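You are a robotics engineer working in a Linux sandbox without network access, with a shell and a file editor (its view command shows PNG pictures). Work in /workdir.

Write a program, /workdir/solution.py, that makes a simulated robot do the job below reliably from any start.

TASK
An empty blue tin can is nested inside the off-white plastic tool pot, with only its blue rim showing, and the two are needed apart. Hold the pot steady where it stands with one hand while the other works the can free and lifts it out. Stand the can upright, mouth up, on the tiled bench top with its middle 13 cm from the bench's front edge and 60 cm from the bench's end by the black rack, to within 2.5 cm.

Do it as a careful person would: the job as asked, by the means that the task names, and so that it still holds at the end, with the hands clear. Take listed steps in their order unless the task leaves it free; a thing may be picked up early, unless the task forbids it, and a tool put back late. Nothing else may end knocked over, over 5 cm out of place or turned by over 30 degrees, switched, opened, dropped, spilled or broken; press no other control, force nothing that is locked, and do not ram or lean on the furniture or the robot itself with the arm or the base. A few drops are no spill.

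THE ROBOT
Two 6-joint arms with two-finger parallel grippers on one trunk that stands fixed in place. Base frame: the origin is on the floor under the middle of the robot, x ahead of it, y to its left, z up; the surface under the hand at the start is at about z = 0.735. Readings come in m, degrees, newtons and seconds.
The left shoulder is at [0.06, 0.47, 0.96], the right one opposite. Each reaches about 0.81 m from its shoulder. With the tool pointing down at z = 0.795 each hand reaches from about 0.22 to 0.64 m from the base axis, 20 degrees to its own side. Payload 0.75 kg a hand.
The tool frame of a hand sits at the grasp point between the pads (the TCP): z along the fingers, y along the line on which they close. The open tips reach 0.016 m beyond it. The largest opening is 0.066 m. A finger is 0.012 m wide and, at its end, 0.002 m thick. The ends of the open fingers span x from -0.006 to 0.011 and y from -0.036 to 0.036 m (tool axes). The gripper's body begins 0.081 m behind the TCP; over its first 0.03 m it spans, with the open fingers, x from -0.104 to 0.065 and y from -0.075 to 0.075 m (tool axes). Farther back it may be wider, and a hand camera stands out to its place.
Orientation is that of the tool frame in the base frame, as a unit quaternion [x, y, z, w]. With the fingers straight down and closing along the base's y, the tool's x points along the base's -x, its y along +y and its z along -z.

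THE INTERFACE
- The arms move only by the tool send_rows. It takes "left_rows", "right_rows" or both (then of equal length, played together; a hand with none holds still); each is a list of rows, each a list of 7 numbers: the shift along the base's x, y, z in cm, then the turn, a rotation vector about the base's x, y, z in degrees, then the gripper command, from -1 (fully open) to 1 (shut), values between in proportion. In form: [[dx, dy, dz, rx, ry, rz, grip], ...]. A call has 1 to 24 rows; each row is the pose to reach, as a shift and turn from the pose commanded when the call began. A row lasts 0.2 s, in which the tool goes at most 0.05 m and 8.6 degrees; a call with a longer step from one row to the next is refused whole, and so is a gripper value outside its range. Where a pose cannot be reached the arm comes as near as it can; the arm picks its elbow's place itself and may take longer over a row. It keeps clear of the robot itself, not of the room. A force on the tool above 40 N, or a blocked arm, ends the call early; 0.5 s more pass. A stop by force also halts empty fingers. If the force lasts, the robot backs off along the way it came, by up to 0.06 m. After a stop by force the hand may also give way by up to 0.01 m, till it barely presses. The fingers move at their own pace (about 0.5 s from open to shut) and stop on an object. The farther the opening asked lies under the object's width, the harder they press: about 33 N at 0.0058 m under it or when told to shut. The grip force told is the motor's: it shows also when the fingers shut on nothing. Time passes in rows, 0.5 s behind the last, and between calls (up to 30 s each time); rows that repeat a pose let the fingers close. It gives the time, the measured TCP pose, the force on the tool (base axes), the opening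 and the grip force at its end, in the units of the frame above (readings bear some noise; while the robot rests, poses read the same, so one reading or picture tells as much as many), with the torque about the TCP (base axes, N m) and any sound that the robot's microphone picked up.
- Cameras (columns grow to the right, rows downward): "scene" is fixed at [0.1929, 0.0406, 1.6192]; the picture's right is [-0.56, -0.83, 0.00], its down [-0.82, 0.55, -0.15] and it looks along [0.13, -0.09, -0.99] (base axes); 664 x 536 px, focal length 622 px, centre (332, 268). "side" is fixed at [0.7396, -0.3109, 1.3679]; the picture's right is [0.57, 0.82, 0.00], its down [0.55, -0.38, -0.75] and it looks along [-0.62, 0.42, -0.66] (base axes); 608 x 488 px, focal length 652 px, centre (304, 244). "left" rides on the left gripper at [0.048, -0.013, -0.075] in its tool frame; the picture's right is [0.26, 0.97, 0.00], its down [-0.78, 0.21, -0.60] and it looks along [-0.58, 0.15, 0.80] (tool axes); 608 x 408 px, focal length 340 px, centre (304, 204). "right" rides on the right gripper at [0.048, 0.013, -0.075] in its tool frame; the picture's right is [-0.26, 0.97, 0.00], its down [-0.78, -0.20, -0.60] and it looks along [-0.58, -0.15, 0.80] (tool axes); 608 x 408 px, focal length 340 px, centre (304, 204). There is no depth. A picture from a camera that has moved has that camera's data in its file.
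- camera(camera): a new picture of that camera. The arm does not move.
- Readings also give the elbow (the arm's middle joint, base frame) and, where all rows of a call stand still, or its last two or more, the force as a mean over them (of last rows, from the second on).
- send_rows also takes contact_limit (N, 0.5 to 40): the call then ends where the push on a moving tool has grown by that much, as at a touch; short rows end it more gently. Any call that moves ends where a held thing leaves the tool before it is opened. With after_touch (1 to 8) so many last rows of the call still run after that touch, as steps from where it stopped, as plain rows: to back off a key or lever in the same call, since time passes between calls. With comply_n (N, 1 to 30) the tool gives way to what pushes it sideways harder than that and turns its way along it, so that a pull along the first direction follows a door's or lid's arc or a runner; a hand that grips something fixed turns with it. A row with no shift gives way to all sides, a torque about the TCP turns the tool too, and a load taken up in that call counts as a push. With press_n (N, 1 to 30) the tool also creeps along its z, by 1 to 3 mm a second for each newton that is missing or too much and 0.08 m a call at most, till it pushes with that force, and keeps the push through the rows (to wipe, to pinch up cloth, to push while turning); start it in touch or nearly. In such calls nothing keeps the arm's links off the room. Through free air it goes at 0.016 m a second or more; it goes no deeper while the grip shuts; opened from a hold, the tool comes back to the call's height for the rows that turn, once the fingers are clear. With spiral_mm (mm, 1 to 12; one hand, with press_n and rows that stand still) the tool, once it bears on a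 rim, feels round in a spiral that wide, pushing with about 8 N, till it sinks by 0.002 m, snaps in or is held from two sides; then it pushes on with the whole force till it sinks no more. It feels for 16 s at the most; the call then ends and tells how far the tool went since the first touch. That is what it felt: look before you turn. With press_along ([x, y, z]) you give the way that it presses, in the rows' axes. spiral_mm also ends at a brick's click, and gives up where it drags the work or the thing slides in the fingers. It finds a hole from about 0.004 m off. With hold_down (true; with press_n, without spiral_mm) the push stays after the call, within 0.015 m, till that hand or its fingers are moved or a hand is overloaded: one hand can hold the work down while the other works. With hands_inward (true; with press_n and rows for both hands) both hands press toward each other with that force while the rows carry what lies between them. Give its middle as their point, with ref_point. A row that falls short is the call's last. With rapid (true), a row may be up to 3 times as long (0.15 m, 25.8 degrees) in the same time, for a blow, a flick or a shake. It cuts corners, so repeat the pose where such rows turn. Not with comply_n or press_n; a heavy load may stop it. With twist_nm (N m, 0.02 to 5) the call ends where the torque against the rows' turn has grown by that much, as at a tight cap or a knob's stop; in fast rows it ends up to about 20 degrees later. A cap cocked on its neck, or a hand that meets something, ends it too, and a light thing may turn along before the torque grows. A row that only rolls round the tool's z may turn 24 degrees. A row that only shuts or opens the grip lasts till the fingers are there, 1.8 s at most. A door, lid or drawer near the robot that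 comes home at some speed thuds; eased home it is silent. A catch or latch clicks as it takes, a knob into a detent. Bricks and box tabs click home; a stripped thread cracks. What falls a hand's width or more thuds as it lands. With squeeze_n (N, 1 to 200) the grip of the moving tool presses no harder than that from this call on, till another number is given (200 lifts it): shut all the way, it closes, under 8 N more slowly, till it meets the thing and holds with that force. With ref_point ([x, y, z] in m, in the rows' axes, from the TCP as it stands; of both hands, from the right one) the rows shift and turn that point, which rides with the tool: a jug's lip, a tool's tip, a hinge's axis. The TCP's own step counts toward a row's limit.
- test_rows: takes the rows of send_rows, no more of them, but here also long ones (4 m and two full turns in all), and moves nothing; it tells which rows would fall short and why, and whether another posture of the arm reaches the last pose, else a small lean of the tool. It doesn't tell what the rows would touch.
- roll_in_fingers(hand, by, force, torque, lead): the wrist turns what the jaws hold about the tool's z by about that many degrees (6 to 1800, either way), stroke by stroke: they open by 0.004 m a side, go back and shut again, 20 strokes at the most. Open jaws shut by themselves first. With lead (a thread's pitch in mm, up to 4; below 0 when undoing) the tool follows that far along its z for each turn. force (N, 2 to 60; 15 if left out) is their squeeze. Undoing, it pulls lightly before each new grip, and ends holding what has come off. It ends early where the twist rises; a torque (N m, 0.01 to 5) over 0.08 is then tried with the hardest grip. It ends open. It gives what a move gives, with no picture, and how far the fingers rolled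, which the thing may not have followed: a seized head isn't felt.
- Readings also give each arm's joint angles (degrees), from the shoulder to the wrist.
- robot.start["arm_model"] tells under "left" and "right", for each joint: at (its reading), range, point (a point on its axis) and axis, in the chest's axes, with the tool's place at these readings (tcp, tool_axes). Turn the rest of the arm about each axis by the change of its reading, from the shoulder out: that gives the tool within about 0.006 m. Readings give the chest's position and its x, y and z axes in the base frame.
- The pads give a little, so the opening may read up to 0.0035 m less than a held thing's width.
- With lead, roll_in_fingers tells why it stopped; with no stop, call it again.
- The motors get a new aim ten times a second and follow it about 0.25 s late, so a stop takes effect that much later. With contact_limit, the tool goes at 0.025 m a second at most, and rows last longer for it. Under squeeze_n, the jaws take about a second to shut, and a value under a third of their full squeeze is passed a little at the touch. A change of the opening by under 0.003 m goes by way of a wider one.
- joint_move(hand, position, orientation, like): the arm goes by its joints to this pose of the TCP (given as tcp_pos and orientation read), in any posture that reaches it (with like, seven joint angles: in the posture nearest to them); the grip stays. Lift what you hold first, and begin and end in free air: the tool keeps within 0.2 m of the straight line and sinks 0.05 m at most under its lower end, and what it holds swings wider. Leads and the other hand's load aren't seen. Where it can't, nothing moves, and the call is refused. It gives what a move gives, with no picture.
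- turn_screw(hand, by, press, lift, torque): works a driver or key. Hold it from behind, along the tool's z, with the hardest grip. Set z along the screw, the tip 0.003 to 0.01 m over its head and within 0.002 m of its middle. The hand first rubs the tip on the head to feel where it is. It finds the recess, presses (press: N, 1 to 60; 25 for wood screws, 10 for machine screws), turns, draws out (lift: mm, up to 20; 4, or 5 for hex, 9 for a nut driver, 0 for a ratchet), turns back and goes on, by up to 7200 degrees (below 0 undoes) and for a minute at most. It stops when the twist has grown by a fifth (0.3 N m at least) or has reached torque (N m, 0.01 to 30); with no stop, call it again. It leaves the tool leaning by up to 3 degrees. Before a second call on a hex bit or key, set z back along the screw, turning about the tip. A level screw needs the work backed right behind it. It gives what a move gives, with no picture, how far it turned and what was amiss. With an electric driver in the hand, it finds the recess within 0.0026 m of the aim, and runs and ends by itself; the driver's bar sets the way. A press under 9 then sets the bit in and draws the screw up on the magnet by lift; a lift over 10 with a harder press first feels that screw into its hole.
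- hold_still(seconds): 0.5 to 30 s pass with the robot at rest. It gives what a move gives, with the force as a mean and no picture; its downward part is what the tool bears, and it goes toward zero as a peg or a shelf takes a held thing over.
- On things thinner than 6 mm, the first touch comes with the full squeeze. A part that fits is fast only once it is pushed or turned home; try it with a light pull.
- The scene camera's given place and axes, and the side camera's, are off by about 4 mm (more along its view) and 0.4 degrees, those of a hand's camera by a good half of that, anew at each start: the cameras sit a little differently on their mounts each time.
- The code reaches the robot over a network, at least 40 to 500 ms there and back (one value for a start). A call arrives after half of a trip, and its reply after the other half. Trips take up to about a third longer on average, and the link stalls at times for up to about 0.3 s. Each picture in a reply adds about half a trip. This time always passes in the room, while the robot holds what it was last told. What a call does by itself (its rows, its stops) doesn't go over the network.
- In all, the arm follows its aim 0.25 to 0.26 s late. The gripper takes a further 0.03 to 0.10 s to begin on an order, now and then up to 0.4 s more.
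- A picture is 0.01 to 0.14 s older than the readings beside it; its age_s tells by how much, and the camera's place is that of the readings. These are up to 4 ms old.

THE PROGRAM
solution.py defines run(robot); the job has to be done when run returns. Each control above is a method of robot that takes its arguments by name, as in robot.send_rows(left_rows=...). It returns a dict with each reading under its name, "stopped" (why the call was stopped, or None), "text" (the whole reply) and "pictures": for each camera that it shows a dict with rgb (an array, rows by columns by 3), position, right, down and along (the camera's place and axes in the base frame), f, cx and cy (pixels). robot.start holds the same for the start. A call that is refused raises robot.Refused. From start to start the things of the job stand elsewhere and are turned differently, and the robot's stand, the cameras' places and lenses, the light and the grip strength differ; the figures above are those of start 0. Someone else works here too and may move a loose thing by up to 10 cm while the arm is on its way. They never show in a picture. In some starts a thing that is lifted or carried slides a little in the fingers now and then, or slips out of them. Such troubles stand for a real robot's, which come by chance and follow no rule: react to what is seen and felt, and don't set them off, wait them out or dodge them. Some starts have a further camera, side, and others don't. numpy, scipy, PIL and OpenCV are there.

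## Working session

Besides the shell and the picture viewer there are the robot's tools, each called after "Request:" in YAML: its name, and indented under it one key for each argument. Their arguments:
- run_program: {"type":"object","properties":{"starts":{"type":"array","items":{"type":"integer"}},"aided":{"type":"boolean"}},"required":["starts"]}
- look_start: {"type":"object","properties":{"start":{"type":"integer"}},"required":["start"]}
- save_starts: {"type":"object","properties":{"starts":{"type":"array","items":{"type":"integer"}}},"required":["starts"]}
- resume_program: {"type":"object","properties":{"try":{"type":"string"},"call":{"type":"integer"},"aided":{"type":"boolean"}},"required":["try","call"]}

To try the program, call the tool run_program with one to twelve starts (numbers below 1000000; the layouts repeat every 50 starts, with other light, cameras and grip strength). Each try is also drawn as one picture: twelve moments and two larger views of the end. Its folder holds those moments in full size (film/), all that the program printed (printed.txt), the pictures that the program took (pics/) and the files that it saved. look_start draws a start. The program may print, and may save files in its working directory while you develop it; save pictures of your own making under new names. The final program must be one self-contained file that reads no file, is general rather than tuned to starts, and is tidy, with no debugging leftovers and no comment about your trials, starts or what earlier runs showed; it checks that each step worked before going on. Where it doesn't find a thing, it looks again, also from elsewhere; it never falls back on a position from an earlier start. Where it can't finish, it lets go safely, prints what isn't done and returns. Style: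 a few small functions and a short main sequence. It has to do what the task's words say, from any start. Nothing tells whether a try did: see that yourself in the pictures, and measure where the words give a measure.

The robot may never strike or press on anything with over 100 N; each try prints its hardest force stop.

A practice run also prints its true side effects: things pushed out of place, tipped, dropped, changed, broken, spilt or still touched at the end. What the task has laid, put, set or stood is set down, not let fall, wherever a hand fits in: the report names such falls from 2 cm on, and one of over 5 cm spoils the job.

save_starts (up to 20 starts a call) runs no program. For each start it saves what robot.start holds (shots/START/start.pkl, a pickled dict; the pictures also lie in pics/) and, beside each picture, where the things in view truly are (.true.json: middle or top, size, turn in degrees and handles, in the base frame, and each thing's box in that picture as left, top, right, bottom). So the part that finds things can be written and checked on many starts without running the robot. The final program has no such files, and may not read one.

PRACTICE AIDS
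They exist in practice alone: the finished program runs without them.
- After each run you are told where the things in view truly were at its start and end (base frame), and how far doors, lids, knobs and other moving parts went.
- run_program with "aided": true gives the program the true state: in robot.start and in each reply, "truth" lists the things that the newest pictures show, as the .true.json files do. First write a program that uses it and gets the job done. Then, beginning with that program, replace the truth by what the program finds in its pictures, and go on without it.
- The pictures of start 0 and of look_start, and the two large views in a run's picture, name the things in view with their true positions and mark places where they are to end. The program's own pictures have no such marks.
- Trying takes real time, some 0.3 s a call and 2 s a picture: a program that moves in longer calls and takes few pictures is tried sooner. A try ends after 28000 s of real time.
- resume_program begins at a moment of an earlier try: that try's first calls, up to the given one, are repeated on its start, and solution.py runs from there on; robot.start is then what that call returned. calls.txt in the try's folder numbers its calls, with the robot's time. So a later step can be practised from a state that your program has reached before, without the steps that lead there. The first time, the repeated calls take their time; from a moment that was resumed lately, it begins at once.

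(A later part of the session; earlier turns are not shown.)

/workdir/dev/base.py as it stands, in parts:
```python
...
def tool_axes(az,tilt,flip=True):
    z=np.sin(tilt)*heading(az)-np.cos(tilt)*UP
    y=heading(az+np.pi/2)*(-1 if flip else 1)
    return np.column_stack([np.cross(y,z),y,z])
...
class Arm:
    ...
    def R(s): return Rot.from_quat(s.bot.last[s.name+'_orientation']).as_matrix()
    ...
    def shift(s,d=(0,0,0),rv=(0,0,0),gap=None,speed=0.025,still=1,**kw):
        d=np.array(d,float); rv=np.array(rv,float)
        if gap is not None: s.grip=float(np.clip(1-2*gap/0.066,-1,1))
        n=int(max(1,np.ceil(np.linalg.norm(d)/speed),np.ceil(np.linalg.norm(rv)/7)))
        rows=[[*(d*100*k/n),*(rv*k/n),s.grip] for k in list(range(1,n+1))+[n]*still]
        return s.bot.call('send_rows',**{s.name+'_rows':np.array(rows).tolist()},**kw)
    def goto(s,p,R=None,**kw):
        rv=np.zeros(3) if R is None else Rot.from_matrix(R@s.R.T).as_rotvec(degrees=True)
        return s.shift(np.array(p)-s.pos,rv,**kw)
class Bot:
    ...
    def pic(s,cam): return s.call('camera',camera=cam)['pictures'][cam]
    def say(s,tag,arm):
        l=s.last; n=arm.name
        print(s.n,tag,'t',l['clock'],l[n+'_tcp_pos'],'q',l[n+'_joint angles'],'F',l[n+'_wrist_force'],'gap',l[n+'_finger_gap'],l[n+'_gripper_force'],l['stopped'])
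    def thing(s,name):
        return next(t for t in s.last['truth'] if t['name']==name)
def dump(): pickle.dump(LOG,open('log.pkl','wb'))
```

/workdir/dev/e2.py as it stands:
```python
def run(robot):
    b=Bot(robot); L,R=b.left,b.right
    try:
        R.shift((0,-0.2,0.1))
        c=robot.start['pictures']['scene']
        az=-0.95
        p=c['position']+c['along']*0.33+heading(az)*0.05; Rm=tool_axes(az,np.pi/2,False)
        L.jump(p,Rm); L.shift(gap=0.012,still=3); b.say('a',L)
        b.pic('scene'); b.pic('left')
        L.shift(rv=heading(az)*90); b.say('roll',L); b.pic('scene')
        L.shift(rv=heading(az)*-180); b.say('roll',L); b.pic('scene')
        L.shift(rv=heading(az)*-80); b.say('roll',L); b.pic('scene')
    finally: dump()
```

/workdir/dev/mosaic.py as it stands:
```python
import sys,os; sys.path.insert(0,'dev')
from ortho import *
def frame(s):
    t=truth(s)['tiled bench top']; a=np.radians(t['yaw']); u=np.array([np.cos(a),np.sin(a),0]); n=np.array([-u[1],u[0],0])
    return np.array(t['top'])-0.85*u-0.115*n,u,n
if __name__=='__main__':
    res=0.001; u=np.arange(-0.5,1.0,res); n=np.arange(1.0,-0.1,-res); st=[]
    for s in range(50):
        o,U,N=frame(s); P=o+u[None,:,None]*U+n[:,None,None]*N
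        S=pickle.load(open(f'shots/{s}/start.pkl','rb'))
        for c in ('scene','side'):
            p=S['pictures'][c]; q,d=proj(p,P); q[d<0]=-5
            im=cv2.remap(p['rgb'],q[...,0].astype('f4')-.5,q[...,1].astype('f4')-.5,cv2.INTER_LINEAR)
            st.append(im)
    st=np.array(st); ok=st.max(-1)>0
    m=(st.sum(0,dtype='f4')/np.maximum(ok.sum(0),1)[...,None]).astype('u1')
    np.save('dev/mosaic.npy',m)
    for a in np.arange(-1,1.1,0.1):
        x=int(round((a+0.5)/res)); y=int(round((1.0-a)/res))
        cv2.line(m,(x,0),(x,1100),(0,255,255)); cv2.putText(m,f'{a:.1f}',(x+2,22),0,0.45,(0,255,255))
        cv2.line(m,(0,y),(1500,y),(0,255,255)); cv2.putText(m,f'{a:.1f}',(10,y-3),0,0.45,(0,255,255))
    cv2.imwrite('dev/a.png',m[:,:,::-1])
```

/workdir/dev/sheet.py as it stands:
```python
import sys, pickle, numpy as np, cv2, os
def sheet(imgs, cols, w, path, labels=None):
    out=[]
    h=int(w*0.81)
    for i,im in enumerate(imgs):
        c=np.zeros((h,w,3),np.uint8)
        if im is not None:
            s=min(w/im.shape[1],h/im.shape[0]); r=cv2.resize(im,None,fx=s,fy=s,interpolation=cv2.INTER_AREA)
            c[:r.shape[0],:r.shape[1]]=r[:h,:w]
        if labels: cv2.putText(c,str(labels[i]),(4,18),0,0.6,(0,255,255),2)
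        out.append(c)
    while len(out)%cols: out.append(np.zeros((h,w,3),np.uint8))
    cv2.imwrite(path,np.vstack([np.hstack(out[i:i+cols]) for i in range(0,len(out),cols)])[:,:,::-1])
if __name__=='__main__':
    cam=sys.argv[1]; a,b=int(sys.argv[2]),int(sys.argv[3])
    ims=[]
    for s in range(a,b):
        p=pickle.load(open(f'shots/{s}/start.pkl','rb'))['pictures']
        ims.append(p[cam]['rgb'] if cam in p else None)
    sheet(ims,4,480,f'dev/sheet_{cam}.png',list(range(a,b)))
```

View /workdir/dev/a.png

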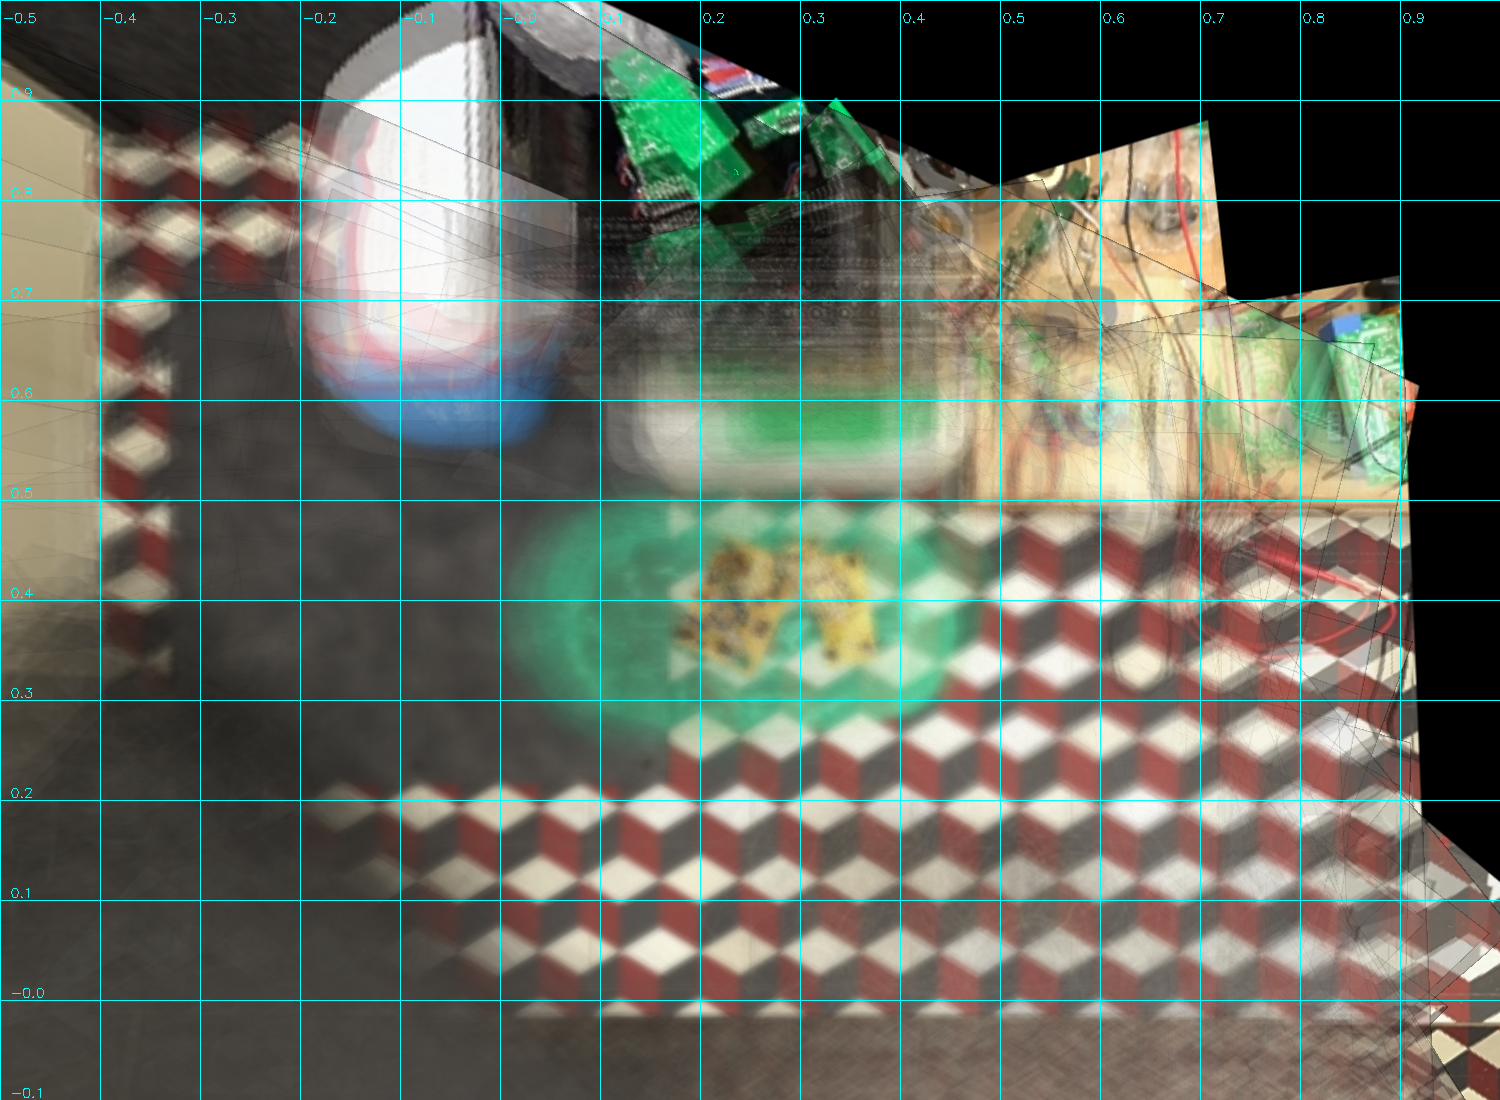

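```bash
cd /workdir; cat > dev/vis.py <<'E'
import itertools
import cv2
import numpy as np
from scipy import ndimage, optimize
from scipy.spatial.transform import Rotation

UP = np.array([0.0, 0.0, 1.0])
BENCH_Z = 0.735
TILE_CELLS = np.array([[1 / 0.04, 0.0], [1 / 0.08, 1 / 0.048]])
TILE_STEPS = np.array([[0.08, 0.0], [0.04, 0.072]])

def heading(angle):
    return np.array([np.cos(angle), np.sin(angle), 0.0])

def turn(vector):
    return Rotation.from_rotvec(vector).as_matrix()

class View:
    def __init__(self, picture):
        self.rgb = cv2.GaussianBlur(np.asarray(picture["rgb"], np.float32), (0, 0), 0.8)
        self.place = np.array(picture["position"], float)
        self.axes = Rotation.from_matrix(np.column_stack([picture[k] for k in ("right", "down", "along")])).as_matrix()
        self.focal = picture["f"]
        self.centre = np.array([picture["cx"], picture["cy"]]) - 0.5

    def pixels(self, points):
        local = (points - self.place) @ self.axes
        return self.centre + self.focal * local[..., :2] / np.maximum(local[..., 2:], 1e-3)

    def on_bench(self, pixels, change=np.zeros(6)):
        rays = np.c_[(pixels - self.centre) / self.focal, np.ones(len(pixels))] @ (turn(change[:3]) @ self.axes).T
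        place = self.place + change[3:]
        return place + rays * (BENCH_Z - place[2]) / np.minimum(rays[:, 2:], -1e-3)

    def red(self):
        r, g, b = np.moveaxis(self.rgb, -1, 0)
        return ((r - 2 * g + b) / (r + g + b + 30) > 0.13) & (r > 1.25 * b)

class Bench:
    def __init__(self, yaw, shift):
        self.yaw, self.shift = yaw, np.array(shift,float)
        self.front = -np.inf
        self.end = None
    def axes(self):
        return np.array([heading(self.yaw), heading(self.yaw + np.pi / 2)])
    def flat(self, points):
        return points @ self.axes().T
    def cells(self, points):
        return (self.flat(points) - self.shift) @ TILE_CELLS.T

def wave(cells):
    s, b = (cells.T - 0.5) * (2 * np.pi / 3)
    return np.mean(np.cos(s + b) + np.cos(2 * s - b) + np.cos(2 * b - s))

def on_red(cells):
    return np.floor(cells).sum(-1) % 3 == 0

def edge_gap(cells):
    corners = np.floor(cells)[:, None] + np.array(list(itertools.product((-1, 0, 1), repeat=2)))
    gaps = np.abs(cells[:, None] - corners - 0.5).max(-1) - 0.5
    return np.where(corners.sum(-1) % 3 == 0, gaps, 9).min(1)

def thin(pixels, count):
    return pixels[np.random.default_rng(0).permutation(len(pixels))[:count]]

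def red_pixels(view):
    red = ndimage.binary_opening(view.red(), iterations=1)
    rim = red & ~ndimage.binary_erosion(red, border_value=1)
    return np.argwhere(red)[:, ::-1].astype(float), np.argwhere(rim)[:, ::-1].astype(float)

def last_match(coordinate, matches):
    order = np.argsort(-coordinate)
    return coordinate[order][np.argmax(np.cumsum(matches[order] - 0.65))]

def find_bench(view):
    faces, rims = red_pixels(view)
    faces, rims = view.on_bench(faces), view.on_bench(thin(rims, 6000))
    few = thin(faces, 1500)
    shifts = [np.array(k) @ TILE_STEPS / 5 for k in itertools.product(range(5), repeat=2)]
    guesses = [(yaw, *s) for yaw in np.radians(np.arange(-180, 0, 2)) for s in shifts]
    misfit = lambda g: -wave(Bench(g[0], g[1:]).cells(few))
    g = optimize.minimize(misfit, min(guesses, key=misfit), method="Nelder-Mead").x
    for _ in range(2):
        bench = Bench(g[0], g[1:])
        bench.front = last_match(bench.flat(faces)[:, 1], on_red(bench.cells(faces)))
        inside = rims[bench.flat(rims)[:, 1] > bench.front + 0.005]
        g = optimize.least_squares(lambda g: edge_gap(Bench(g[0], g[1:]).cells(inside)), g, loss="cauchy", f_scale=0.05, x_scale=0.01).x
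    bench.quality = on_red(bench.cells(faces[bench.flat(faces)[:, 1] > bench.front])).mean()
    return bench

def register(view, bench, spread=np.radians(8), steps=9):
    faces, rims = red_pixels(view)
    def usable(pixels, change):
        points = view.on_bench(pixels, change)
        return pixels[(bench.flat(points)[:, 1] > bench.front + 0.01) & (np.linalg.norm(points - view.place, axis=1) < 1.0)]
    few = thin(usable(faces, np.zeros(6)), 800)
    if len(few) < 800:
        return None
    guesses = [np.r_[r, 0, 0, 0] for r in itertools.product(np.linspace(-spread, spread, steps), repeat=3)]
    scale = np.repeat([0.06, 0.012], 3)
    misfit = lambda c: -wave(bench.cells(view.on_bench(few, c))) + 0.01 * np.sum((c / scale) ** 2)
    change = optimize.minimize(lambda c: misfit(c * scale), min(guesses, key=misfit) / scale, method="BFGS").x * scale
    for soft in (0.1, 0.03):
        edges = thin(usable(rims, change), 2500)
        change = optimize.least_squares(lambda c: np.r_[edge_gap(bench.cells(view.on_bench(edges, c))), 0.02 * c / scale], change, loss="cauchy", f_scale=soft, x_scale=scale, max_nfev=25).x
    faces = usable(faces, change)
    view.quality = on_red(bench.cells(view.on_bench(faces, change))).mean(), len(faces)
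    view.place, view.axes = view.place + change[3:], turn(change[:3]) @ view.axes
    return change
E
cat > dev/t1.py <<'E'
import sys,time; sys.path.insert(0,'dev')
from vis import *
from mosaic import frame, pickle, truth
np.set_printoptions(precision=1,suppress=True,linewidth=200)
for s in range(int(sys.argv[1]),int(sys.argv[2])):
    S=pickle.load(open(f'shots/{s}/start.pkl','rb')); o,U,N=frame(s)
    t=time.time(); b=find_bench(View(S['pictures']['scene'])); t=time.time()-t
    g=o+0.2*U+0.115*N
    out=f'{s} yaw {np.degrees(b.yaw):.1f} front {1000*(b.flat(g)[1]-b.front):.0f} q {b.quality:.2f} t {t:.1f}'
    for c in ('left','right'):
        v=View(S['pictures'][c]); t=time.time(); ch=register(v,b)
        if ch is not None: out+=f' | {c} {np.degrees(ch[:3])} {ch[3:]*1000} q {v.quality[0]:.2f} {v.quality[1]} t {time.time()-t:.1f}'
    print(out,flush=True)
E
OMP_NUM_THREADS=1 python3 dev/t1.py 0 50
```

```text
0 yaw -19.0 front -300 q nan t 0.3 | left [ 5.2 10.   9.5] [ 202.8 -178.6  -84.8] q 0.47 981 t 0.2
1 yaw -44.5 front 128 q 1.00 t 0.4 | left [2.7 0.4 0.6] [ 1.3  1.2 -1.6] q 0.93 18654 t 0.4 | right [-2.9 -1.4  6.2] [ 1.1 -3.2 -7.6] q 0.95 24240 t 0.4
2 yaw -44.7 front 142 q 0.96 t 0.5 | left [-0.5 -1.3  4.7] [-10.2 -19.6  -2.3] q 0.94 19361 t 0.4 | right [1.2 0.8 5. ] [ -2.6 -18.6   0.3] q 0.95 21212 t 0.3
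3 yaw -45.5 front 132 q 0.96 t 0.4 | left [-1.3 -2.4  2. ] [-7.5 -3.2  0. ] q 0.94 28994 t 0.5 | right [-0.8 -1.8  2.1] [-8.6  3.4 -0.2] q 0.93 20295 t 0.5
4 yaw -45.2 front 133 q 0.97 t 0.5 | left [-3.2  3.8  3.2] [ 0.2  6.2 12.5] q 0.95 30163 t 0.5 | right [ 2.8  1.5 -2.4] [ 0.8 -1.6  0.6] q 0.94 21687 t 0.3
5 yaw -44.6 front 141 q 0.96 t 0.4 | left [-0.3  1.1  1.3] [-8.  -5.7  6.7] q 0.92 12578 t 0.5 | right [ 2.5  1.1 -1.1] [-6.7 -1.3  0.8] q 0.96 31496 t 0.3
6 yaw -104.7 front -501 q nan t 0.3 | left [-3.6  0.4  1.6] [ 31.5 -45.5  33.6] q 0.63 2641 t 0.3 | right [-5.3 -1.9  0.4] [ -8.2 -64.4 -20.9] q 0.75 10236 t 0.6
7 yaw -45.1 front 131 q 0.97 t 0.6 | left [-1.   2.6 -0.6] [ 6.  -4.4  0.8] q 0.93 22164 t 0.5 | right [-2.2 -0.2  2.7] [-2.  -7.8 -1. ] q 0.94 17579 t 0.4
8 yaw -44.8 front 136 q 0.96 t 0.4 | left [-0.5  1.   3. ] [-9.1  3.5 -0. ] q 0.90 21188 t 0.5 | right [ 1.2  1.3 -0.3] [-6.3 -0.4  0.7] q 0.96 27226 t 0.5
9 yaw -45.6 front 143 q 0.94 t 0.5 | left [-4.1  2.6 -0.4] [ 4.6 11.6  8.1] q 0.97 29206 t 0.6 | right [0.6 0.6 1.7] [ 1.6 -3.3 -3.6] q 0.95 23305 t 0.5
10 yaw -45.1 front 126 q 0.97 t 0.4 | left [-4.1  0.8  1.4] [  6.4 -20.    5.4] q 0.90 15623 t 0.6 | right [ 5.3 -0.3  0.1] [ 3.5 -1.4 -2.3] q 0.95 23278 t 0.5
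11 yaw -164.3 front -907 q nan t 0.3
12 yaw -45.3 front 135 q 0.98 t 0.5 | left [ 1.4  1.8 -2.8] [ 0.2 10.7  3.3] q 0.88 12812 t 0.7 | right [-1.  -2.3  1.7] [-7.1  4.3 -8.5] q 0.94 23715 t 0.5
13 yaw -199.0 front -629 q nan t 0.3
14 yaw -45.2 front 122 q 0.99 t 0.5 | left [ 4.7 -2.7 -1.5] [ 6.2  1.  -0.4] q 0.89 10120 t 0.4 | right [-3.1 -4.1 -0.9] [ 1.7  6.5 -9.4] q 0.93 21906 t 0.5
15 yaw -45.2 front 131 q 0.95 t 0.5 | left [-0.   1.5  1.4] [ 5.6 -5.5 -4.5] q 0.88 16801 t 0.6 | right [3.  0.6 0. ] [  1.7 -10.3   3.9] q 0.95 20930 t 0.5
16 yaw -45.0 front 134 q 0.97 t 0.5 | left [-0.  -0.6 -0.9] [-11.   -2.7   3.4] q 0.94 18571 t 0.4 | right [ 0.1 -1.2  7.3] [-7.5 -4.6 -5. ] q 0.95 22936 t 0.5
17 yaw -45.0 front 130 q 0.99 t 0.4 | left [ 1.5  2.6 -4. ] [ 0.  16.7  2.3] q 0.94 19141 t 0.5 | right [ 0.6  1.7 -3.1] [-1.1  6.7  1.3] q 0.95 27095 t 0.4
18 yaw -45.1 front 130 q 0.98 t 0.4 | left [ 1.6 -1.3 -0.1] [-5.7 -3.5 -0.7] q 0.92 16201 t 0.5 | right [ 1.1 -0.9 -5.5] [ 1.5 17.6 -1.4] q 0.96 28542 t 0.4
19 yaw -45.5 front 131 q 0.99 t 0.5 | left [-0.   2.6 -0.2] [-1.2 -5.1  3. ] q 0.94 21298 t 0.5 | right [1.7 0.4 3.2] [-7.3 -4.7  2.1] q 0.96 23583 t 0.4
20 yaw -44.7 front 123 q 0.97 t 0.5 | left [2.1 4.5 0. ] [19.4 -1.8  8.6] q 0.91 16754 t 0.6 | right [-0.1  0.1 -1.1] [7.6 3.5 1.5] q 0.94 20435 t 0.6
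21 yaw -45.5 front 130 q 0.99 t 0.5 | left [ 1.  -2.   2.2] [-1.4 -8.  -1.2] q 0.93 19576 t 0.6 | right [1.2 1.6 1.2] [ 2.9 -9.1 -1.5] q 0.95 21448 t 0.4
22 yaw -45.3 front 130 q 0.98 t 0.4 | left [ 0.3 -0.9  2.6] [  0.9 -10.1   1. ] q 0.91 11220 t 0.4 | right [-2.  -1.   6.5] [ 4.1 -8.5 -3.2] q 0.95 28319 t 0.4
23 yaw -44.5 front 128 q 0.99 t 0.4 | left [2.7 3.4 2.9] [12.   0.   5.1] q 0.93 13883 t 0.5 | right [-1.9  0.7  3.6] [ 5.7 -4.1 -1.2] q 0.95 24427 t 0.5
24 yaw -44.5 front 130 q 0.98 t 0.4 | left [1.7 3.2 2.8] [7.7 1.1 9.3] q 0.93 21702 t 0.6 | right [ 0.4  1.6 -1.8] [ 7.2 -8.9  2.7] q 0.96 25039 t 0.4
25 yaw -44.6 front 123 q 1.00 t 0.4 | left [3.1 0.5 1.1] [ 3.2 -0.9 -0.1] q 0.94 11133 t 0.4 | right [-3.8 -1.7  3. ] [ 9.4  3.9 -3.4] q 0.94 23251 t 0.6
26 yaw -44.8 front 131 q 0.94 t 0.7 | left [-2.9  3.7  0.9] [ 8.  18.1  7.3] q 0.92 13359 t 0.7 | right [-0.3 -0.6  1.9] [-5.3 -4.2 -4.5] q 0.95 25705 t 0.3
27 yaw -44.6 front 129 q 0.99 t 0.5 | left [ 4.9 -5.8 -1.8] [  5.2 -19.8  -8.4] q 0.94 22262 t 0.6 | right [ 1.5 -1.8 -2.4] [ 9.1 -4.5 -5.1] q 0.94 21983 t 0.4
28 yaw -45.3 front 133 q 0.98 t 0.5 | left [-1.3 -1.3  2. ] [-10.2  -7.9  -4.8] q 0.93 25602 t 0.5 | right [-4.3 -3.9 -0.2] [-4.9  2.9 -7.8] q 0.93 17887 t 0.4
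29 yaw -44.8 front 129 q 0.99 t 0.4 | left [ 1.4 -0.7 -2.3] [0.1 1.  3.1] q 0.92 22624 t 0.5 | right [-2.2 -1.  -1.2] [ 5.6  3.1 -6.4] q 0.95 22552 t 0.4
30 yaw -164.5 front -545 q 0.91 t 0.3 | right [-5.  -0.8 -3.3] [29.3 -2.2 -9.5] q 0.62 5661 t 0.6
31 yaw -45.5 front 126 q 0.99 t 0.5 | left [ 3.5 -1.8 -0.8] [ -5.3 -10.6  -0.3] q 0.91 18945 t 0.6 | right [ 1.1  4.  -0.7] [ 3.9 -4.3 -2.2] q 0.95 20013 t 0.5
32 yaw -45.4 front 134 q 0.93 t 0.5 | left [ 0.9 -0.1 -2.6] [-4.  -3.4  2.7] q 0.93 23587 t 0.4 | right [ 2.5  1.5 -3. ] [-8.8 -1.6  5.4] q 0.96 19807 t 0.5
33 yaw -163.7 front 167 q 0.69 t 1.1 | left [-2.4 -0.4  5.4] [-26.   -4.3   5.1] q 0.70 5751 t 0.4 | right [-0.1  3.7 -0.7] [21.3  0.   8.8] q 0.61 37167 t 0.7
34 yaw -45.4 front 133 q 0.94 t 0.9 | left [0.3 2.  3.5] [ 5.  -8.   4.4] q 0.93 25070 t 0.4 | right [ 5.6  2.2 -2.2] [ -1.1 -11.5   3.8] q 0.95 27166 t 0.4
35 yaw -44.9 front 134 q 0.99 t 0.4 | left [-2.2 -0.8  0.5] [-15.6  -3.    5. ] q 0.90 16970 t 0.5 | right [-1.1 -0.4 -1.3] [-2.2 -0.  -6.9] q 0.95 24257 t 0.4
36 yaw -44.4 front 135 q 0.93 t 0.5 | left [ 1.3 -0.9 -1.8] [ -2.2 -10.3   4.4] q 0.94 19739 t 0.6 | right [3.1 1.3 5.1] [  2.5 -14.3   2.8] q 0.95 28476 t 0.3
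37 yaw -44.8 front 131 q 0.98 t 0.4 | left [-3.1  1.2  0.4] [-3.  -3.3  8.2] q 0.92 14217 t 0.4 | right [-0.6  0.5  0.9] [ 4.  -0.4 -0.7] q 0.96 34631 t 0.4
38 yaw -45.1 front 130 q 0.98 t 0.4 | left [ 0.8 -2.3  2.7] [  0.2 -10.3  -5.9] q 0.93 16173 t 0.7 | right [1.5 2.  2.3] [ 5.9 -5.5  1.6] q 0.96 21490 t 0.5
39 yaw -164.1 front 168 q 0.73 t 0.4 | left [ 2.7 -4.2 -0.6] [-4.7 -5.1  4.1] q 0.75 3841 t 0.2 | right [-0.4  1.8  1.4] [ 12.9 -10.7  -6.8] q 0.60 41717 t 0.7
40 yaw -45.4 front 133 q 0.99 t 0.5 | left [ 1.6 -0.4  3.1] [-1.4 -8.4 -3.5] q 0.90 11298 t 0.6 | right [-2.5  0.1  3.2] [-2.4 -6.  -3.9] q 0.94 21300 t 0.4
41 yaw -45.5 front 116 q 0.96 t 0.5 | left [ 2.  -2.2  1.9] [-1.6  8.7  1. ] q 0.93 21454 t 0.5 | right [ 1.5 -0.4 -1.3] [-3.4 13.4 -0.2] q 0.94 21328 t 0.5
42 yaw -45.6 front 134 q 0.93 t 0.5 | left [-2.1  0.6  9.6] [ 13.1 -23.8  -1.2] q 0.94 22891 t 0.5 | right [ 1.6  2.7 -3.6] [  7.9 -13.5   0.6] q 0.95 20195 t 0.4
43 yaw -44.8 front 130 q 0.99 t 0.4 | left [ 5.9 -4.6 -1.9] [-5.5  0.6 -2.3] q 0.94 12701 t 0.6 | right [3.4 1.7 2. ] [-5.4  0.8  7.7] q 0.95 26080 t 0.5
44 yaw -44.6 front 138 q 0.94 t 0.4 | left [-0.4  1.3 -1.6] [-1.6 -3.6  3. ] q 0.96 30085 t 0.5 | right [-3.9 -1.6 -0.7] [ 6.2 -7.  -8.5] q 0.94 13502 t 0.5
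45 yaw -44.8 front 129 q 0.98 t 0.6 | left [ 0.4 -3.7  0.5] [-5.4 -7.1 -5.8] q 0.93 21276 t 0.6 | right [-0.7  1.3  0.4] [ 4.1  1.6 -5.5] q 0.95 19824 t 0.3
46 yaw -90.2 front 129 q 0.98 t 0.5 | left [ 0.9 -2.1 -3.5] [ 1.  13.2 -2. ] q 1.00 29901 t 0.4 | right [ 2.   2.8 -2.8] [-0.1  6.2  5.9] q 0.97 32960 t 0.3
47 yaw -45.3 front 135 q 0.98 t 0.8 | left [ 0.2 -2.   1.1] [-1.9 -6.2 -2.9] q 0.92 17054 t 0.6 | right [-1.2 -2.1  4.2] [-6.6 -4.1 -4.1] q 0.96 25400 t 0.4
48 yaw -90.0 front 139 q 1.00 t 0.4 | left [-2.2  2.8  2.1] [-7.   7.3  7. ] q 0.99 27591 t 0.4 | right [ 3.2  3.8 -4.9] [-4.4 -1.7  2.4] q 0.96 32035 t 0.5
49 yaw -44.7 front 131 q 0.99 t 0.6 | left [ 3.6 -0.5  5.7] [  3.1 -11.3  10.7] q 0.85 15182 t 0.6 | right [-3.6 -0.1  3.5] [ 9.7 -3.9 -9.8] q 0.93 18812 t 0.4/workdir/dev/vis.py:88: RuntimeWarning: Mean of empty slice.
  bench.quality = on_red(bench.cells(faces[bench.flat(faces)[:, 1] > bench.front])).mean()
numpy/_core/_methods.py:144: RuntimeWarning: invalid value encountered in scalar divide
  ret = ret.dtype.type(ret / rcount)
```

```bash
cd /workdir; python3 - <<'E'
s=open('dev/vis.py').read()
old=s[s.index("    guesses = [(yaw, *s)"):s.index("    for _ in range(2):\n        bench = Bench(g[0]")]
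new='''    misfit = lambda g: -wave(Bench(g[0], g[1:]).cells(few))
    fits = []
    for sector in np.radians(np.arange(-180, 0, 2)).reshape(6, -1):
        g = min(((yaw, *s) for yaw in sector for s in shifts), key=misfit)
        simplex = g + np.vstack([np.zeros(3), np.diag([0.01, 0.005, 0.005])])
        fits.append(optimize.minimize(misfit, g, method="Nelder-Mead", options=dict(initial_simplex=simplex)).x)
    g = max(fits, key=lambda g: on_red(Bench(g[0], g[1:]).cells(faces)).mean())
'''
s=s.replace(old,new)
# shift is measured from a point near the middle of the view so that yaw and shift are independent
s=s.replace("return points @ self.axes().T","return (points - [0.45, 0, 0]) @ self.axes().T")
open('dev/vis.py','w').write(s)
E
OMP_NUM_THREADS=1 python3 dev/t1.py 0 50 | cut -d'|' -f1 | paste - - 
cat > dev/e3.py <<'E'
np.set_printoptions(precision=4,suppress=True,linewidth=200)
def true_bench(b):
    t=b.thing('tiled bench top'); a=np.radians(t['yaw']); B=Bench(a,(0,0))
    u,n=B.axes(); o=np.array(t['top'])-0.85*u-0.115*n
    B.shift=B.flat(o+0.16*u+0.193*n); B.front=B.flat(o)[1]-0.015
    # put a red cell at floor(s)+floor(b)=0
    B.shift=B.shift+[-0.04,-0.048]
    return B,o
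def truepose(b,arm,B):
    p=b.pic(arm.name); v=View(p); ch=register(v,B)
    if ch is None: return arm.pos,arm.R
    Q=turn(ch[:3]); print('   reg',np.degrees(ch[:3]).round(1),(ch[3:]*1000).round(1),v.quality)
    return v.place+Q@(arm.pos-p['position']),Q@arm.R
def settle(b,arm,p,Rm,n=4,**kw):
    for i in range(n):
        arm.goto(p,Rm,**kw)
        e=p-arm.pos; print('     err',(e*1000).round(1),Rot.from_matrix(Rm@arm.R.T).as_rotvec(degrees=True).round(1),b.last['stopped'])
        if np.linalg.norm(e)<0.001: break
def run(robot):
    b=Bot(robot); L,R=b.left,b.right
    try:
        B,o=true_bench(b); u,n=B.axes()
        L.shift((0,0.2,0.05))
        can=np.array(b.thing('blue tool can')['centre']); can[2]=0.849
        g=can-u*0.0325
        Rm=tool_axes(B.yaw+np.pi/2,0,False)
        R.goto(g+[0,0,0.12],Rm,gap=0.014); R.goto(g+[0,0,0.12],Rm)
        Q=np.eye(3); off=np.zeros(3)
        for h in (0.10,0.06,0.04,0.03,0.02,0.012):
            P,M=truepose(b,R,B); print('true',P-g,Rot.from_matrix(Rm@M.T).as_rotvec(degrees=True).round(1))
            off=P-R.pos; Q=M@R.R.T
            settle(b,R,g+[0,0,h]-off,Q.T@Rm)
        P,M=truepose(b,R,B); print('true',P-g)
        R.shift((0,0,-0.011),gap=0.008,speed=0.004); b.say('down',R); P,M=truepose(b,R,B); print('true',P-g); print(b.thing('white tool pot'),b.thing('blue tool can'))
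        R.shift(gap=0,still=3); b.say('shut',R); b.pic('right'); b.pic('side');print(b.thing('white tool pot'),b.thing('blue tool can'))
        for i in range(4):
            R.shift((0,0,0.04),speed=0.01); b.say('up',R); print(b.thing('white tool pot'),b.thing('blue tool can'))
        b.pic('right'); b.pic('scene'); b.pic('side')
    finally: dump()
E
cat dev/base.py dev/vis.py dev/e3.py > solution.py
```

```text
0 yaw -44.8 front 127 q 0.95 t 0.6 	1 yaw -44.5 front 129 q 1.00 t 0.4 
2 yaw -44.7 front 142 q 0.96 t 0.5 	3 yaw -45.5 front 132 q 0.96 t 0.5 
4 yaw -45.2 front 133 q 0.97 t 0.6 	5 yaw -44.6 front 141 q 0.96 t 0.5 
6 yaw -45.0 front 120 q 0.97 t 0.5 	7 yaw -45.1 front 131 q 0.97 t 0.7 
8 yaw -44.8 front 136 q 0.96 t 0.5 	9 yaw -45.6 front 143 q 0.94 t 0.6 
10 yaw -45.1 front 126 q 0.97 t 0.5 	11 yaw -44.8 front 141 q 0.98 t 0.5 
12 yaw -45.3 front 135 q 0.98 t 0.6 	13 yaw -45.5 front 124 q 0.99 t 0.5 
14 yaw -45.2 front 122 q 0.99 t 0.6 	15 yaw -45.2 front 131 q 0.95 t 0.6 
16 yaw -45.0 front 134 q 0.97 t 0.6 	17 yaw -45.0 front 130 q 0.99 t 0.5 
18 yaw -45.1 front 130 q 0.98 t 0.5 	19 yaw -45.5 front 131 q 0.99 t 0.6 
20 yaw -44.7 front 123 q 0.97 t 0.5 	21 yaw -45.5 front 130 q 0.99 t 0.6 
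22 yaw -45.3 front 130 q 0.98 t 0.5 	23 yaw -44.5 front 128 q 0.99 t 0.5 
24 yaw -44.5 front 130 q 0.98 t 0.5 	25 yaw -44.6 front 123 q 1.00 t 0.5 
26 yaw -44.8 front 131 q 0.94 t 0.8 	27 yaw -44.6 front 129 q 0.99 t 0.5 
28 yaw -45.3 front 133 q 0.98 t 0.6 	29 yaw -44.8 front 129 q 0.99 t 0.5 
30 yaw -44.8 front 131 q 0.96 t 0.5 	31 yaw -45.5 front 126 q 0.99 t 0.6 
32 yaw -45.4 front 134 q 0.93 t 0.5 	33 yaw -45.2 front 125 q 0.97 t 0.6 
34 yaw -45.4 front 133 q 0.94 t 1.0 	35 yaw -44.9 front 134 q 0.99 t 0.5 
36 yaw -44.4 front 135 q 0.93 t 0.5 	37 yaw -44.8 front 131 q 0.98 t 0.4 
38 yaw -45.1 front 130 q 0.98 t 0.5 	39 yaw -45.3 front 127 q 0.96 t 0.5 
40 yaw -45.4 front 133 q 0.99 t 0.6 	41 yaw -45.5 front 116 q 0.96 t 0.5 
42 yaw -45.6 front 134 q 0.93 t 0.6 	43 yaw -44.8 front 130 q 0.99 t 0.5 
44 yaw -44.6 front 138 q 0.94 t 0.5 	45 yaw -44.8 front 129 q 0.98 t 0.6 
46 yaw -90.2 front 129 q 0.98 t 0.6 	47 yaw -45.3 front 135 q 0.98 t 0.9 
48 yaw -90.0 front 139 q 1.00 t 0.5 	49 yaw -44.7 front 131 q 0.99 t 0.6 
```

Request:
run_program:
  starts: [0]
  aided: true

```text
start 0: the program ran to its end; ended at 54 s after 46 calls; force stops 0; side effects: tool can is still touched; picture: runs/008_start0/film.png
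truly, at the start (base frame, m): white tool pot middle [0.438, -0.099, 0.798], turned -45.0 degrees; blue tool can middle [0.442, -0.103, 0.794], turned -45.0 degrees; tiled bench top top [0.813, -0.389, 0.735], turned -45.0 degrees; green carrier bag middle [0.581, 0.209, 0.762]; brown scrap board middle [0.58, 0.24, 0.746], turned -70.0 degrees; yellow scrap board middle [0.651, 0.195, 0.758], turned -13.0 degrees; key scrap board middle [0.651, 0.163, 0.746], turned -35.0 degrees
truly, at the end (base frame, m): white tool pot middle [0.434, -0.101, 0.798], turned -48.0 degrees; blue tool can middle [0.436, -0.1, 0.939], turned -48.0 degrees; green carrier bag middle [0.581, 0.209, 0.762]; brown scrap board middle [0.58, 0.24, 0.746], turned -70.0 degrees; key scrap board middle [0.651, 0.163, 0.746], turned -35.0 degrees; yellow scrap board middle [0.651, 0.195, 0.758], turned -13.0 degrees
 1.6, 10.3] gap 0.0084 0.1 None
   reg [-3.1  0.3 -0.5] [ 5.5 -2.8 -0.1] (np.float64(0.9868353913664659), 9799)
true [0.0011 0.0024 0.009 ]
{'name': 'white tool pot', 'centre': [0.436, -0.098, 0.798], 'size': [0.094, 0.092, 0.125], 'yaw': -48.0, 'tilt': 0, 'foot_top_z': [0.735, 0.86]} {'name': 'blue tool can', 'centre': [0.439, -0.102, 0.794], 'size': [0.068, 0.068, 0.11], 'yaw': -48.0, 'tilt': 0, 'foot_top_z': [0.739, 0.849]}
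37 shut t 44.2 [0.4153, -0.0708, 0.8593] q [47.5, 40.2, 0.0, 67.8, 2.3, 69.2, 0.9] F [-6.1, -8.1, 6.9] gap 0.0038 33.5 None
{'name': 'white tool pot', 'centre': [0.436, -0.098, 0.798], 'size': [0.094, 0.092, 0.125], 'yaw': -48.0, 'tilt': 0, 'foot_top_z': [0.735, 0.86]} {'name': 'blue tool can', 'centre': [0.439, -0.102, 0.794], 'size': [0.068, 0.068, 0.11], 'yaw': -48.0, 'tilt': 0, 'foot_top_z': [0.739, 0.849]}
40 up t 46.9 [0.4105, -0.0739, 0.874] q [47.6, 40.0, 0.0, 65.0, 2.3, 74.9, 1.0] F [-4.8, -6.5, -8.7] gap 0.0038 32.7 None
{'name': 'white tool pot', 'centre': [0.435, -0.099, 0.798], 'size': [0.094, 0.092, 0.125], 'yaw': -48.0, 'tilt': 0, 'foot_top_z': [0.735, 0.86]} {'name': 'blue tool can', 'centre': [0.433, -0.105, 0.808], 'size': [0.068, 0.068, 0.11], 'yaw': -47.0, 'tilt': 2, 'foot_top_z': [0.752, 0.865]}
41 up t 48.6 [0.4101, -0.0745, 0.9038] q [47.6, 39.2, 0.0, 60.7, 2.3, 81.1, 1.2] F [1.6, 2.0, -11.9] gap 0.0038 33.5 None
{'name': 'white tool pot', 'centre': [0.434, -0.101, 0.798], 'size': [0.094, 0.092, 0.125], 'yaw': -48.0, 'tilt': 0, 'foot_top_z': [0.735, 0.86]} {'name': 'blue tool can', 'centre': [0.431, -0.106, 0.838], 'size': [0.068, 0.068, 0.11], 'yaw': -48.0, 'tilt': 2, 'foot_top_z': [0.781, 0.895]}
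42 up t 50.4 [0.4117, -0.0725, 0.9424] q [47.6, 38.8, 0.0, 53.9, 2.3, 88.3, 1.6] F [-0.1, 1.1, -10.6] gap 0.0038 32.9 None
{'name': 'white tool pot', 'centre': [0.434, -0.101, 0.798], 'size': [0.094, 0.092, 0.125], 'yaw': -48.0, 'tilt': 0, 'foot_top_z': [0.735, 0.86]} {'name': 'blue tool can', 'centre': [0.433, -0.104, 0.877], 'size': [0.068, 0.068, 0.11], 'yaw': -48.0, 'tilt': 2, 'foot_top_z': [0.82, 0.934]}
43 up t 52.2 [0.4138, -0.0709, 1.0047] q [47.6, 38.3, 0.0, 43.0, 2.3, 97.6, 2.0] F [-15.8, -19.4, -12.2] gap 0.0038 32.9 None
{'name': 'white tool pot', 'centre': [0.434, -0.101, 0.798], 'size': [0.094, 0.092, 0.125], 'yaw': -48.0, 'tilt': 0, 'foot_top_z': [0.735, 0.86]} {'name': 'blue tool can', 'centre': [0.436, -0.1, 0.939], 'size': [0.068, 0.068, 0.11], 'yaw': -48.0, 'tilt': 1, 'foot_top_z': [0.883, 0.994]}
```

```bash
cd /workdir; cat > dev/show.py <<'E'
import sys,pickle,glob; sys.path.insert(0,'dev')
from sheet import sheet
import os
d=sys.argv[1] if len(sys.argv)>1 and sys.argv[1]!='-' else sorted(glob.glob('runs/*'),key=os.path.getmtime)[-1]
import cv2
fs=sorted(glob.glob(d+'/pics/*.png'))
fs=[f for f in fs if not os.path.basename(f).startswith('000')]
if len(sys.argv)>2: fs=eval('fs['+sys.argv[2]+']')
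cols=int(sys.argv[3]) if len(sys.argv)>3 else 4
sheet([cv2.imread(f)[:,:,::-1] for f in fs],cols,min(608,1600//cols),'dev/a.png',[os.path.basename(f)[:-4] for f in fs]); print(d)
E
python3 dev/show.py; cat $(ls -d runs/* | tail -1)/printed.txt | sed "s/'size.*'yaw': [-0-9.]*, //; s/, 'box': [^}]*//g" | cut -c1-260
```

```text
runs/008_start0
   reg [-2.7 -0.3 -0.7] [ 5.5 -0.3 -2.3] (np.float64(0.9743456082213203), 26857)
true [ 0.0063 -0.0034  0.1194] [2.3 0.6 0.5]
     err [ 0.4  1.4 16.6] [ 1.8 -1.1  0.2] None
     err [ 0.6 -0.9  7.6] [ 0.4 -0.7 -0.2] None
     err [ 0.  -1.5  1.3] [-0.1 -0.2 -0.2] None
     err [-1.  -1.  -2.3] [-0.4  0.5  0. ] None
   reg [-2.9 -0.2 -0.5] [ 5.9  0.4 -1.2] (np.float64(0.9859433695520459), 24757)
true [0.0012 0.0015 0.103 ] [-0.2  0.4 -0.2]
     err [ 1.4  1.2 -8.1] [-0.4  0.3 -0.1] None
     err [-0.3 -0.2 -7.6] [-0.7  0.7 -0.1] None
     err [-0.2 -0.2 -7.3] [-0.8  0.6  0.2] None
     err [1.3 1.2 3.2] [ 0.4 -0.3  0.3] None
   reg [-3.3  0.3 -0.8] [ 5.4 -0.  -0. ] (np.float64(0.9910116399262955), 22251)
true [-0.0023 -0.0025  0.0576] [ 0.8 -0.7  0.6]
     err [-1.6 -1.3 -3.1] [-0.1  0.3 -0.2] None
     err [0.4 0.4 2.8] [ 0.2 -0.1 -0.1] None
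     err [0.6 1.  1.9] [ 0.3 -0.2 -0.2] None
     err [0.2 0.5 1.8] [ 0.2 -0.2  0. ] None
   reg [-3.2  0.2 -0.8] [ 4.7 -0.6 -1.3] (np.float64(0.9908335109784694), 18764)
true [-0.0008 -0.0007  0.037 ] [ 0.1 -0.1 -0. ]
     err [-0.6 -0.8 -5.8] [-0.2  0.3  0.1] None
     err [-1.3 -1.7 -2.3] [-0.6  0.6 -0. ] None
     err [0.4 0.  2.1] [-0.1 -0.3 -0. ] None
     err [1.3 1.1 2.5] [ 0.1 -0.5 -0. ] None
   reg [-3.2  0.1 -0.7] [ 4.7 -0.5 -1.4] (np.float64(0.9916262416262416), 17316)
true [-0.0012 -0.0011  0.0274] [ 0.1 -0.5 -0. ]
     err [-1.9  0.4 -4. ] [0.2 0.3 0.2] None
     err [-0.5  0.5 -0.8] [0.2 0.3 0.2] None
     err [ 1.  -0.7  0.8] [-0.  -0.2 -0.1] None
     err [ 1.1 -0.7  1.1] [-0.  -0.2 -0.3] None
   reg [-3.   0.1 -0.6] [ 5.  -1.6 -1.5] (np.float64(0.994885420126204), 15055)
true [-0.0009  0.      0.0188] [-0.2 -0.2 -0.5]
     err [-0.7 -0.6 -2.3] [-0.6  0.2 -0.2] None
     err [-1.1  2.9  2.1] [0.4 0.  0.4] None
     err [-0.7  2.4  2.1] [ 0.3 -0.2  0.4] None
     err [ 0.1 -0.   1. ] [ 0.2 -0.   0.1] None
   reg [-2.8  0.2 -0.5] [ 5.5 -2.9 -1.4] (np.float64(0.9944845486251926), 12329)
true [ 0.0003 -0.0009  0.0113]
35 down t 41.8 [0.4148, -0.0705, 0.8599] q [47.5, 40.1, 0.0, 67.7, 2.4, 69.3, 0.8] F [2.4, 1.6, 10.3] gap 0.0084 0.1 None
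   reg [-3.1  0.3 -0.5] [ 5.5 -2.8 -0.1] (np.float64(0.9868353913664659), 9799)
true [0.0011 0.0024 0.009 ]
{'name': 'white tool pot', 'centre': [0.436, -0.098, 0.798], 'tilt': 0, 'foot_top_z': [0.739, 0.849]}
37 shut t 44.2 [0.4153, -0.0708, 0.8593] q [47.5, 40.2, 0.0, 67.8, 2.3, 69.2, 0.9] F [-6.1, -8.1, 6.9] gap 0.0038 33.5 None
{'name': 'white tool pot', 'centre': [0.436, -0.098, 0.798], 'tilt': 0, 'foot_top_z': [0.739, 0.849]}
40 up t 46.9 [0.4105, -0.0739, 0.874] q [47.6, 40.0, 0.0, 65.0, 2.3, 74.9, 1.0] F [-4.8, -6.5, -8.7] gap 0.0038 32.7 None
{'name': 'white tool pot', 'centre': [0.435, -0.099, 0.798], 'tilt': 2, 'foot_top_z': [0.752, 0.865]}
41 up t 48.6 [0.4101, -0.0745, 0.9038] q [47.6, 39.2, 0.0, 60.7, 2.3, 81.1, 1.2] F [1.6, 2.0, -11.9] gap 0.0038 33.5 None
{'name': 'white tool pot', 'centre': [0.434, -0.101, 0.798], 'tilt': 2, 'foot_top_z': [0.781, 0.895]}
42 up t 50.4 [0.4117, -0.0725, 0.9424] q [47.6, 38.8, 0.0, 53.9, 2.3, 88.3, 1.6] F [-0.1, 1.1, -10.6] gap 0.0038 32.9 None
{'name': 'white tool pot', 'centre': [0.434, -0.101, 0.798], 'tilt': 2, 'foot_top_z': [0.82, 0.934]}
43 up t 52.2 [0.4138, -0.0709, 1.0047] q [47.6, 38.3, 0.0, 43.0, 2.3, 97.6, 2.0] F [-15.8, -19.4, -12.2] gap 0.0038 32.9 None
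{'name': 'white tool pot', 'centre': [0.434, -0.101, 0.798], 'tilt': 1, 'foot_top_z': [0.883, 0.994]}
```

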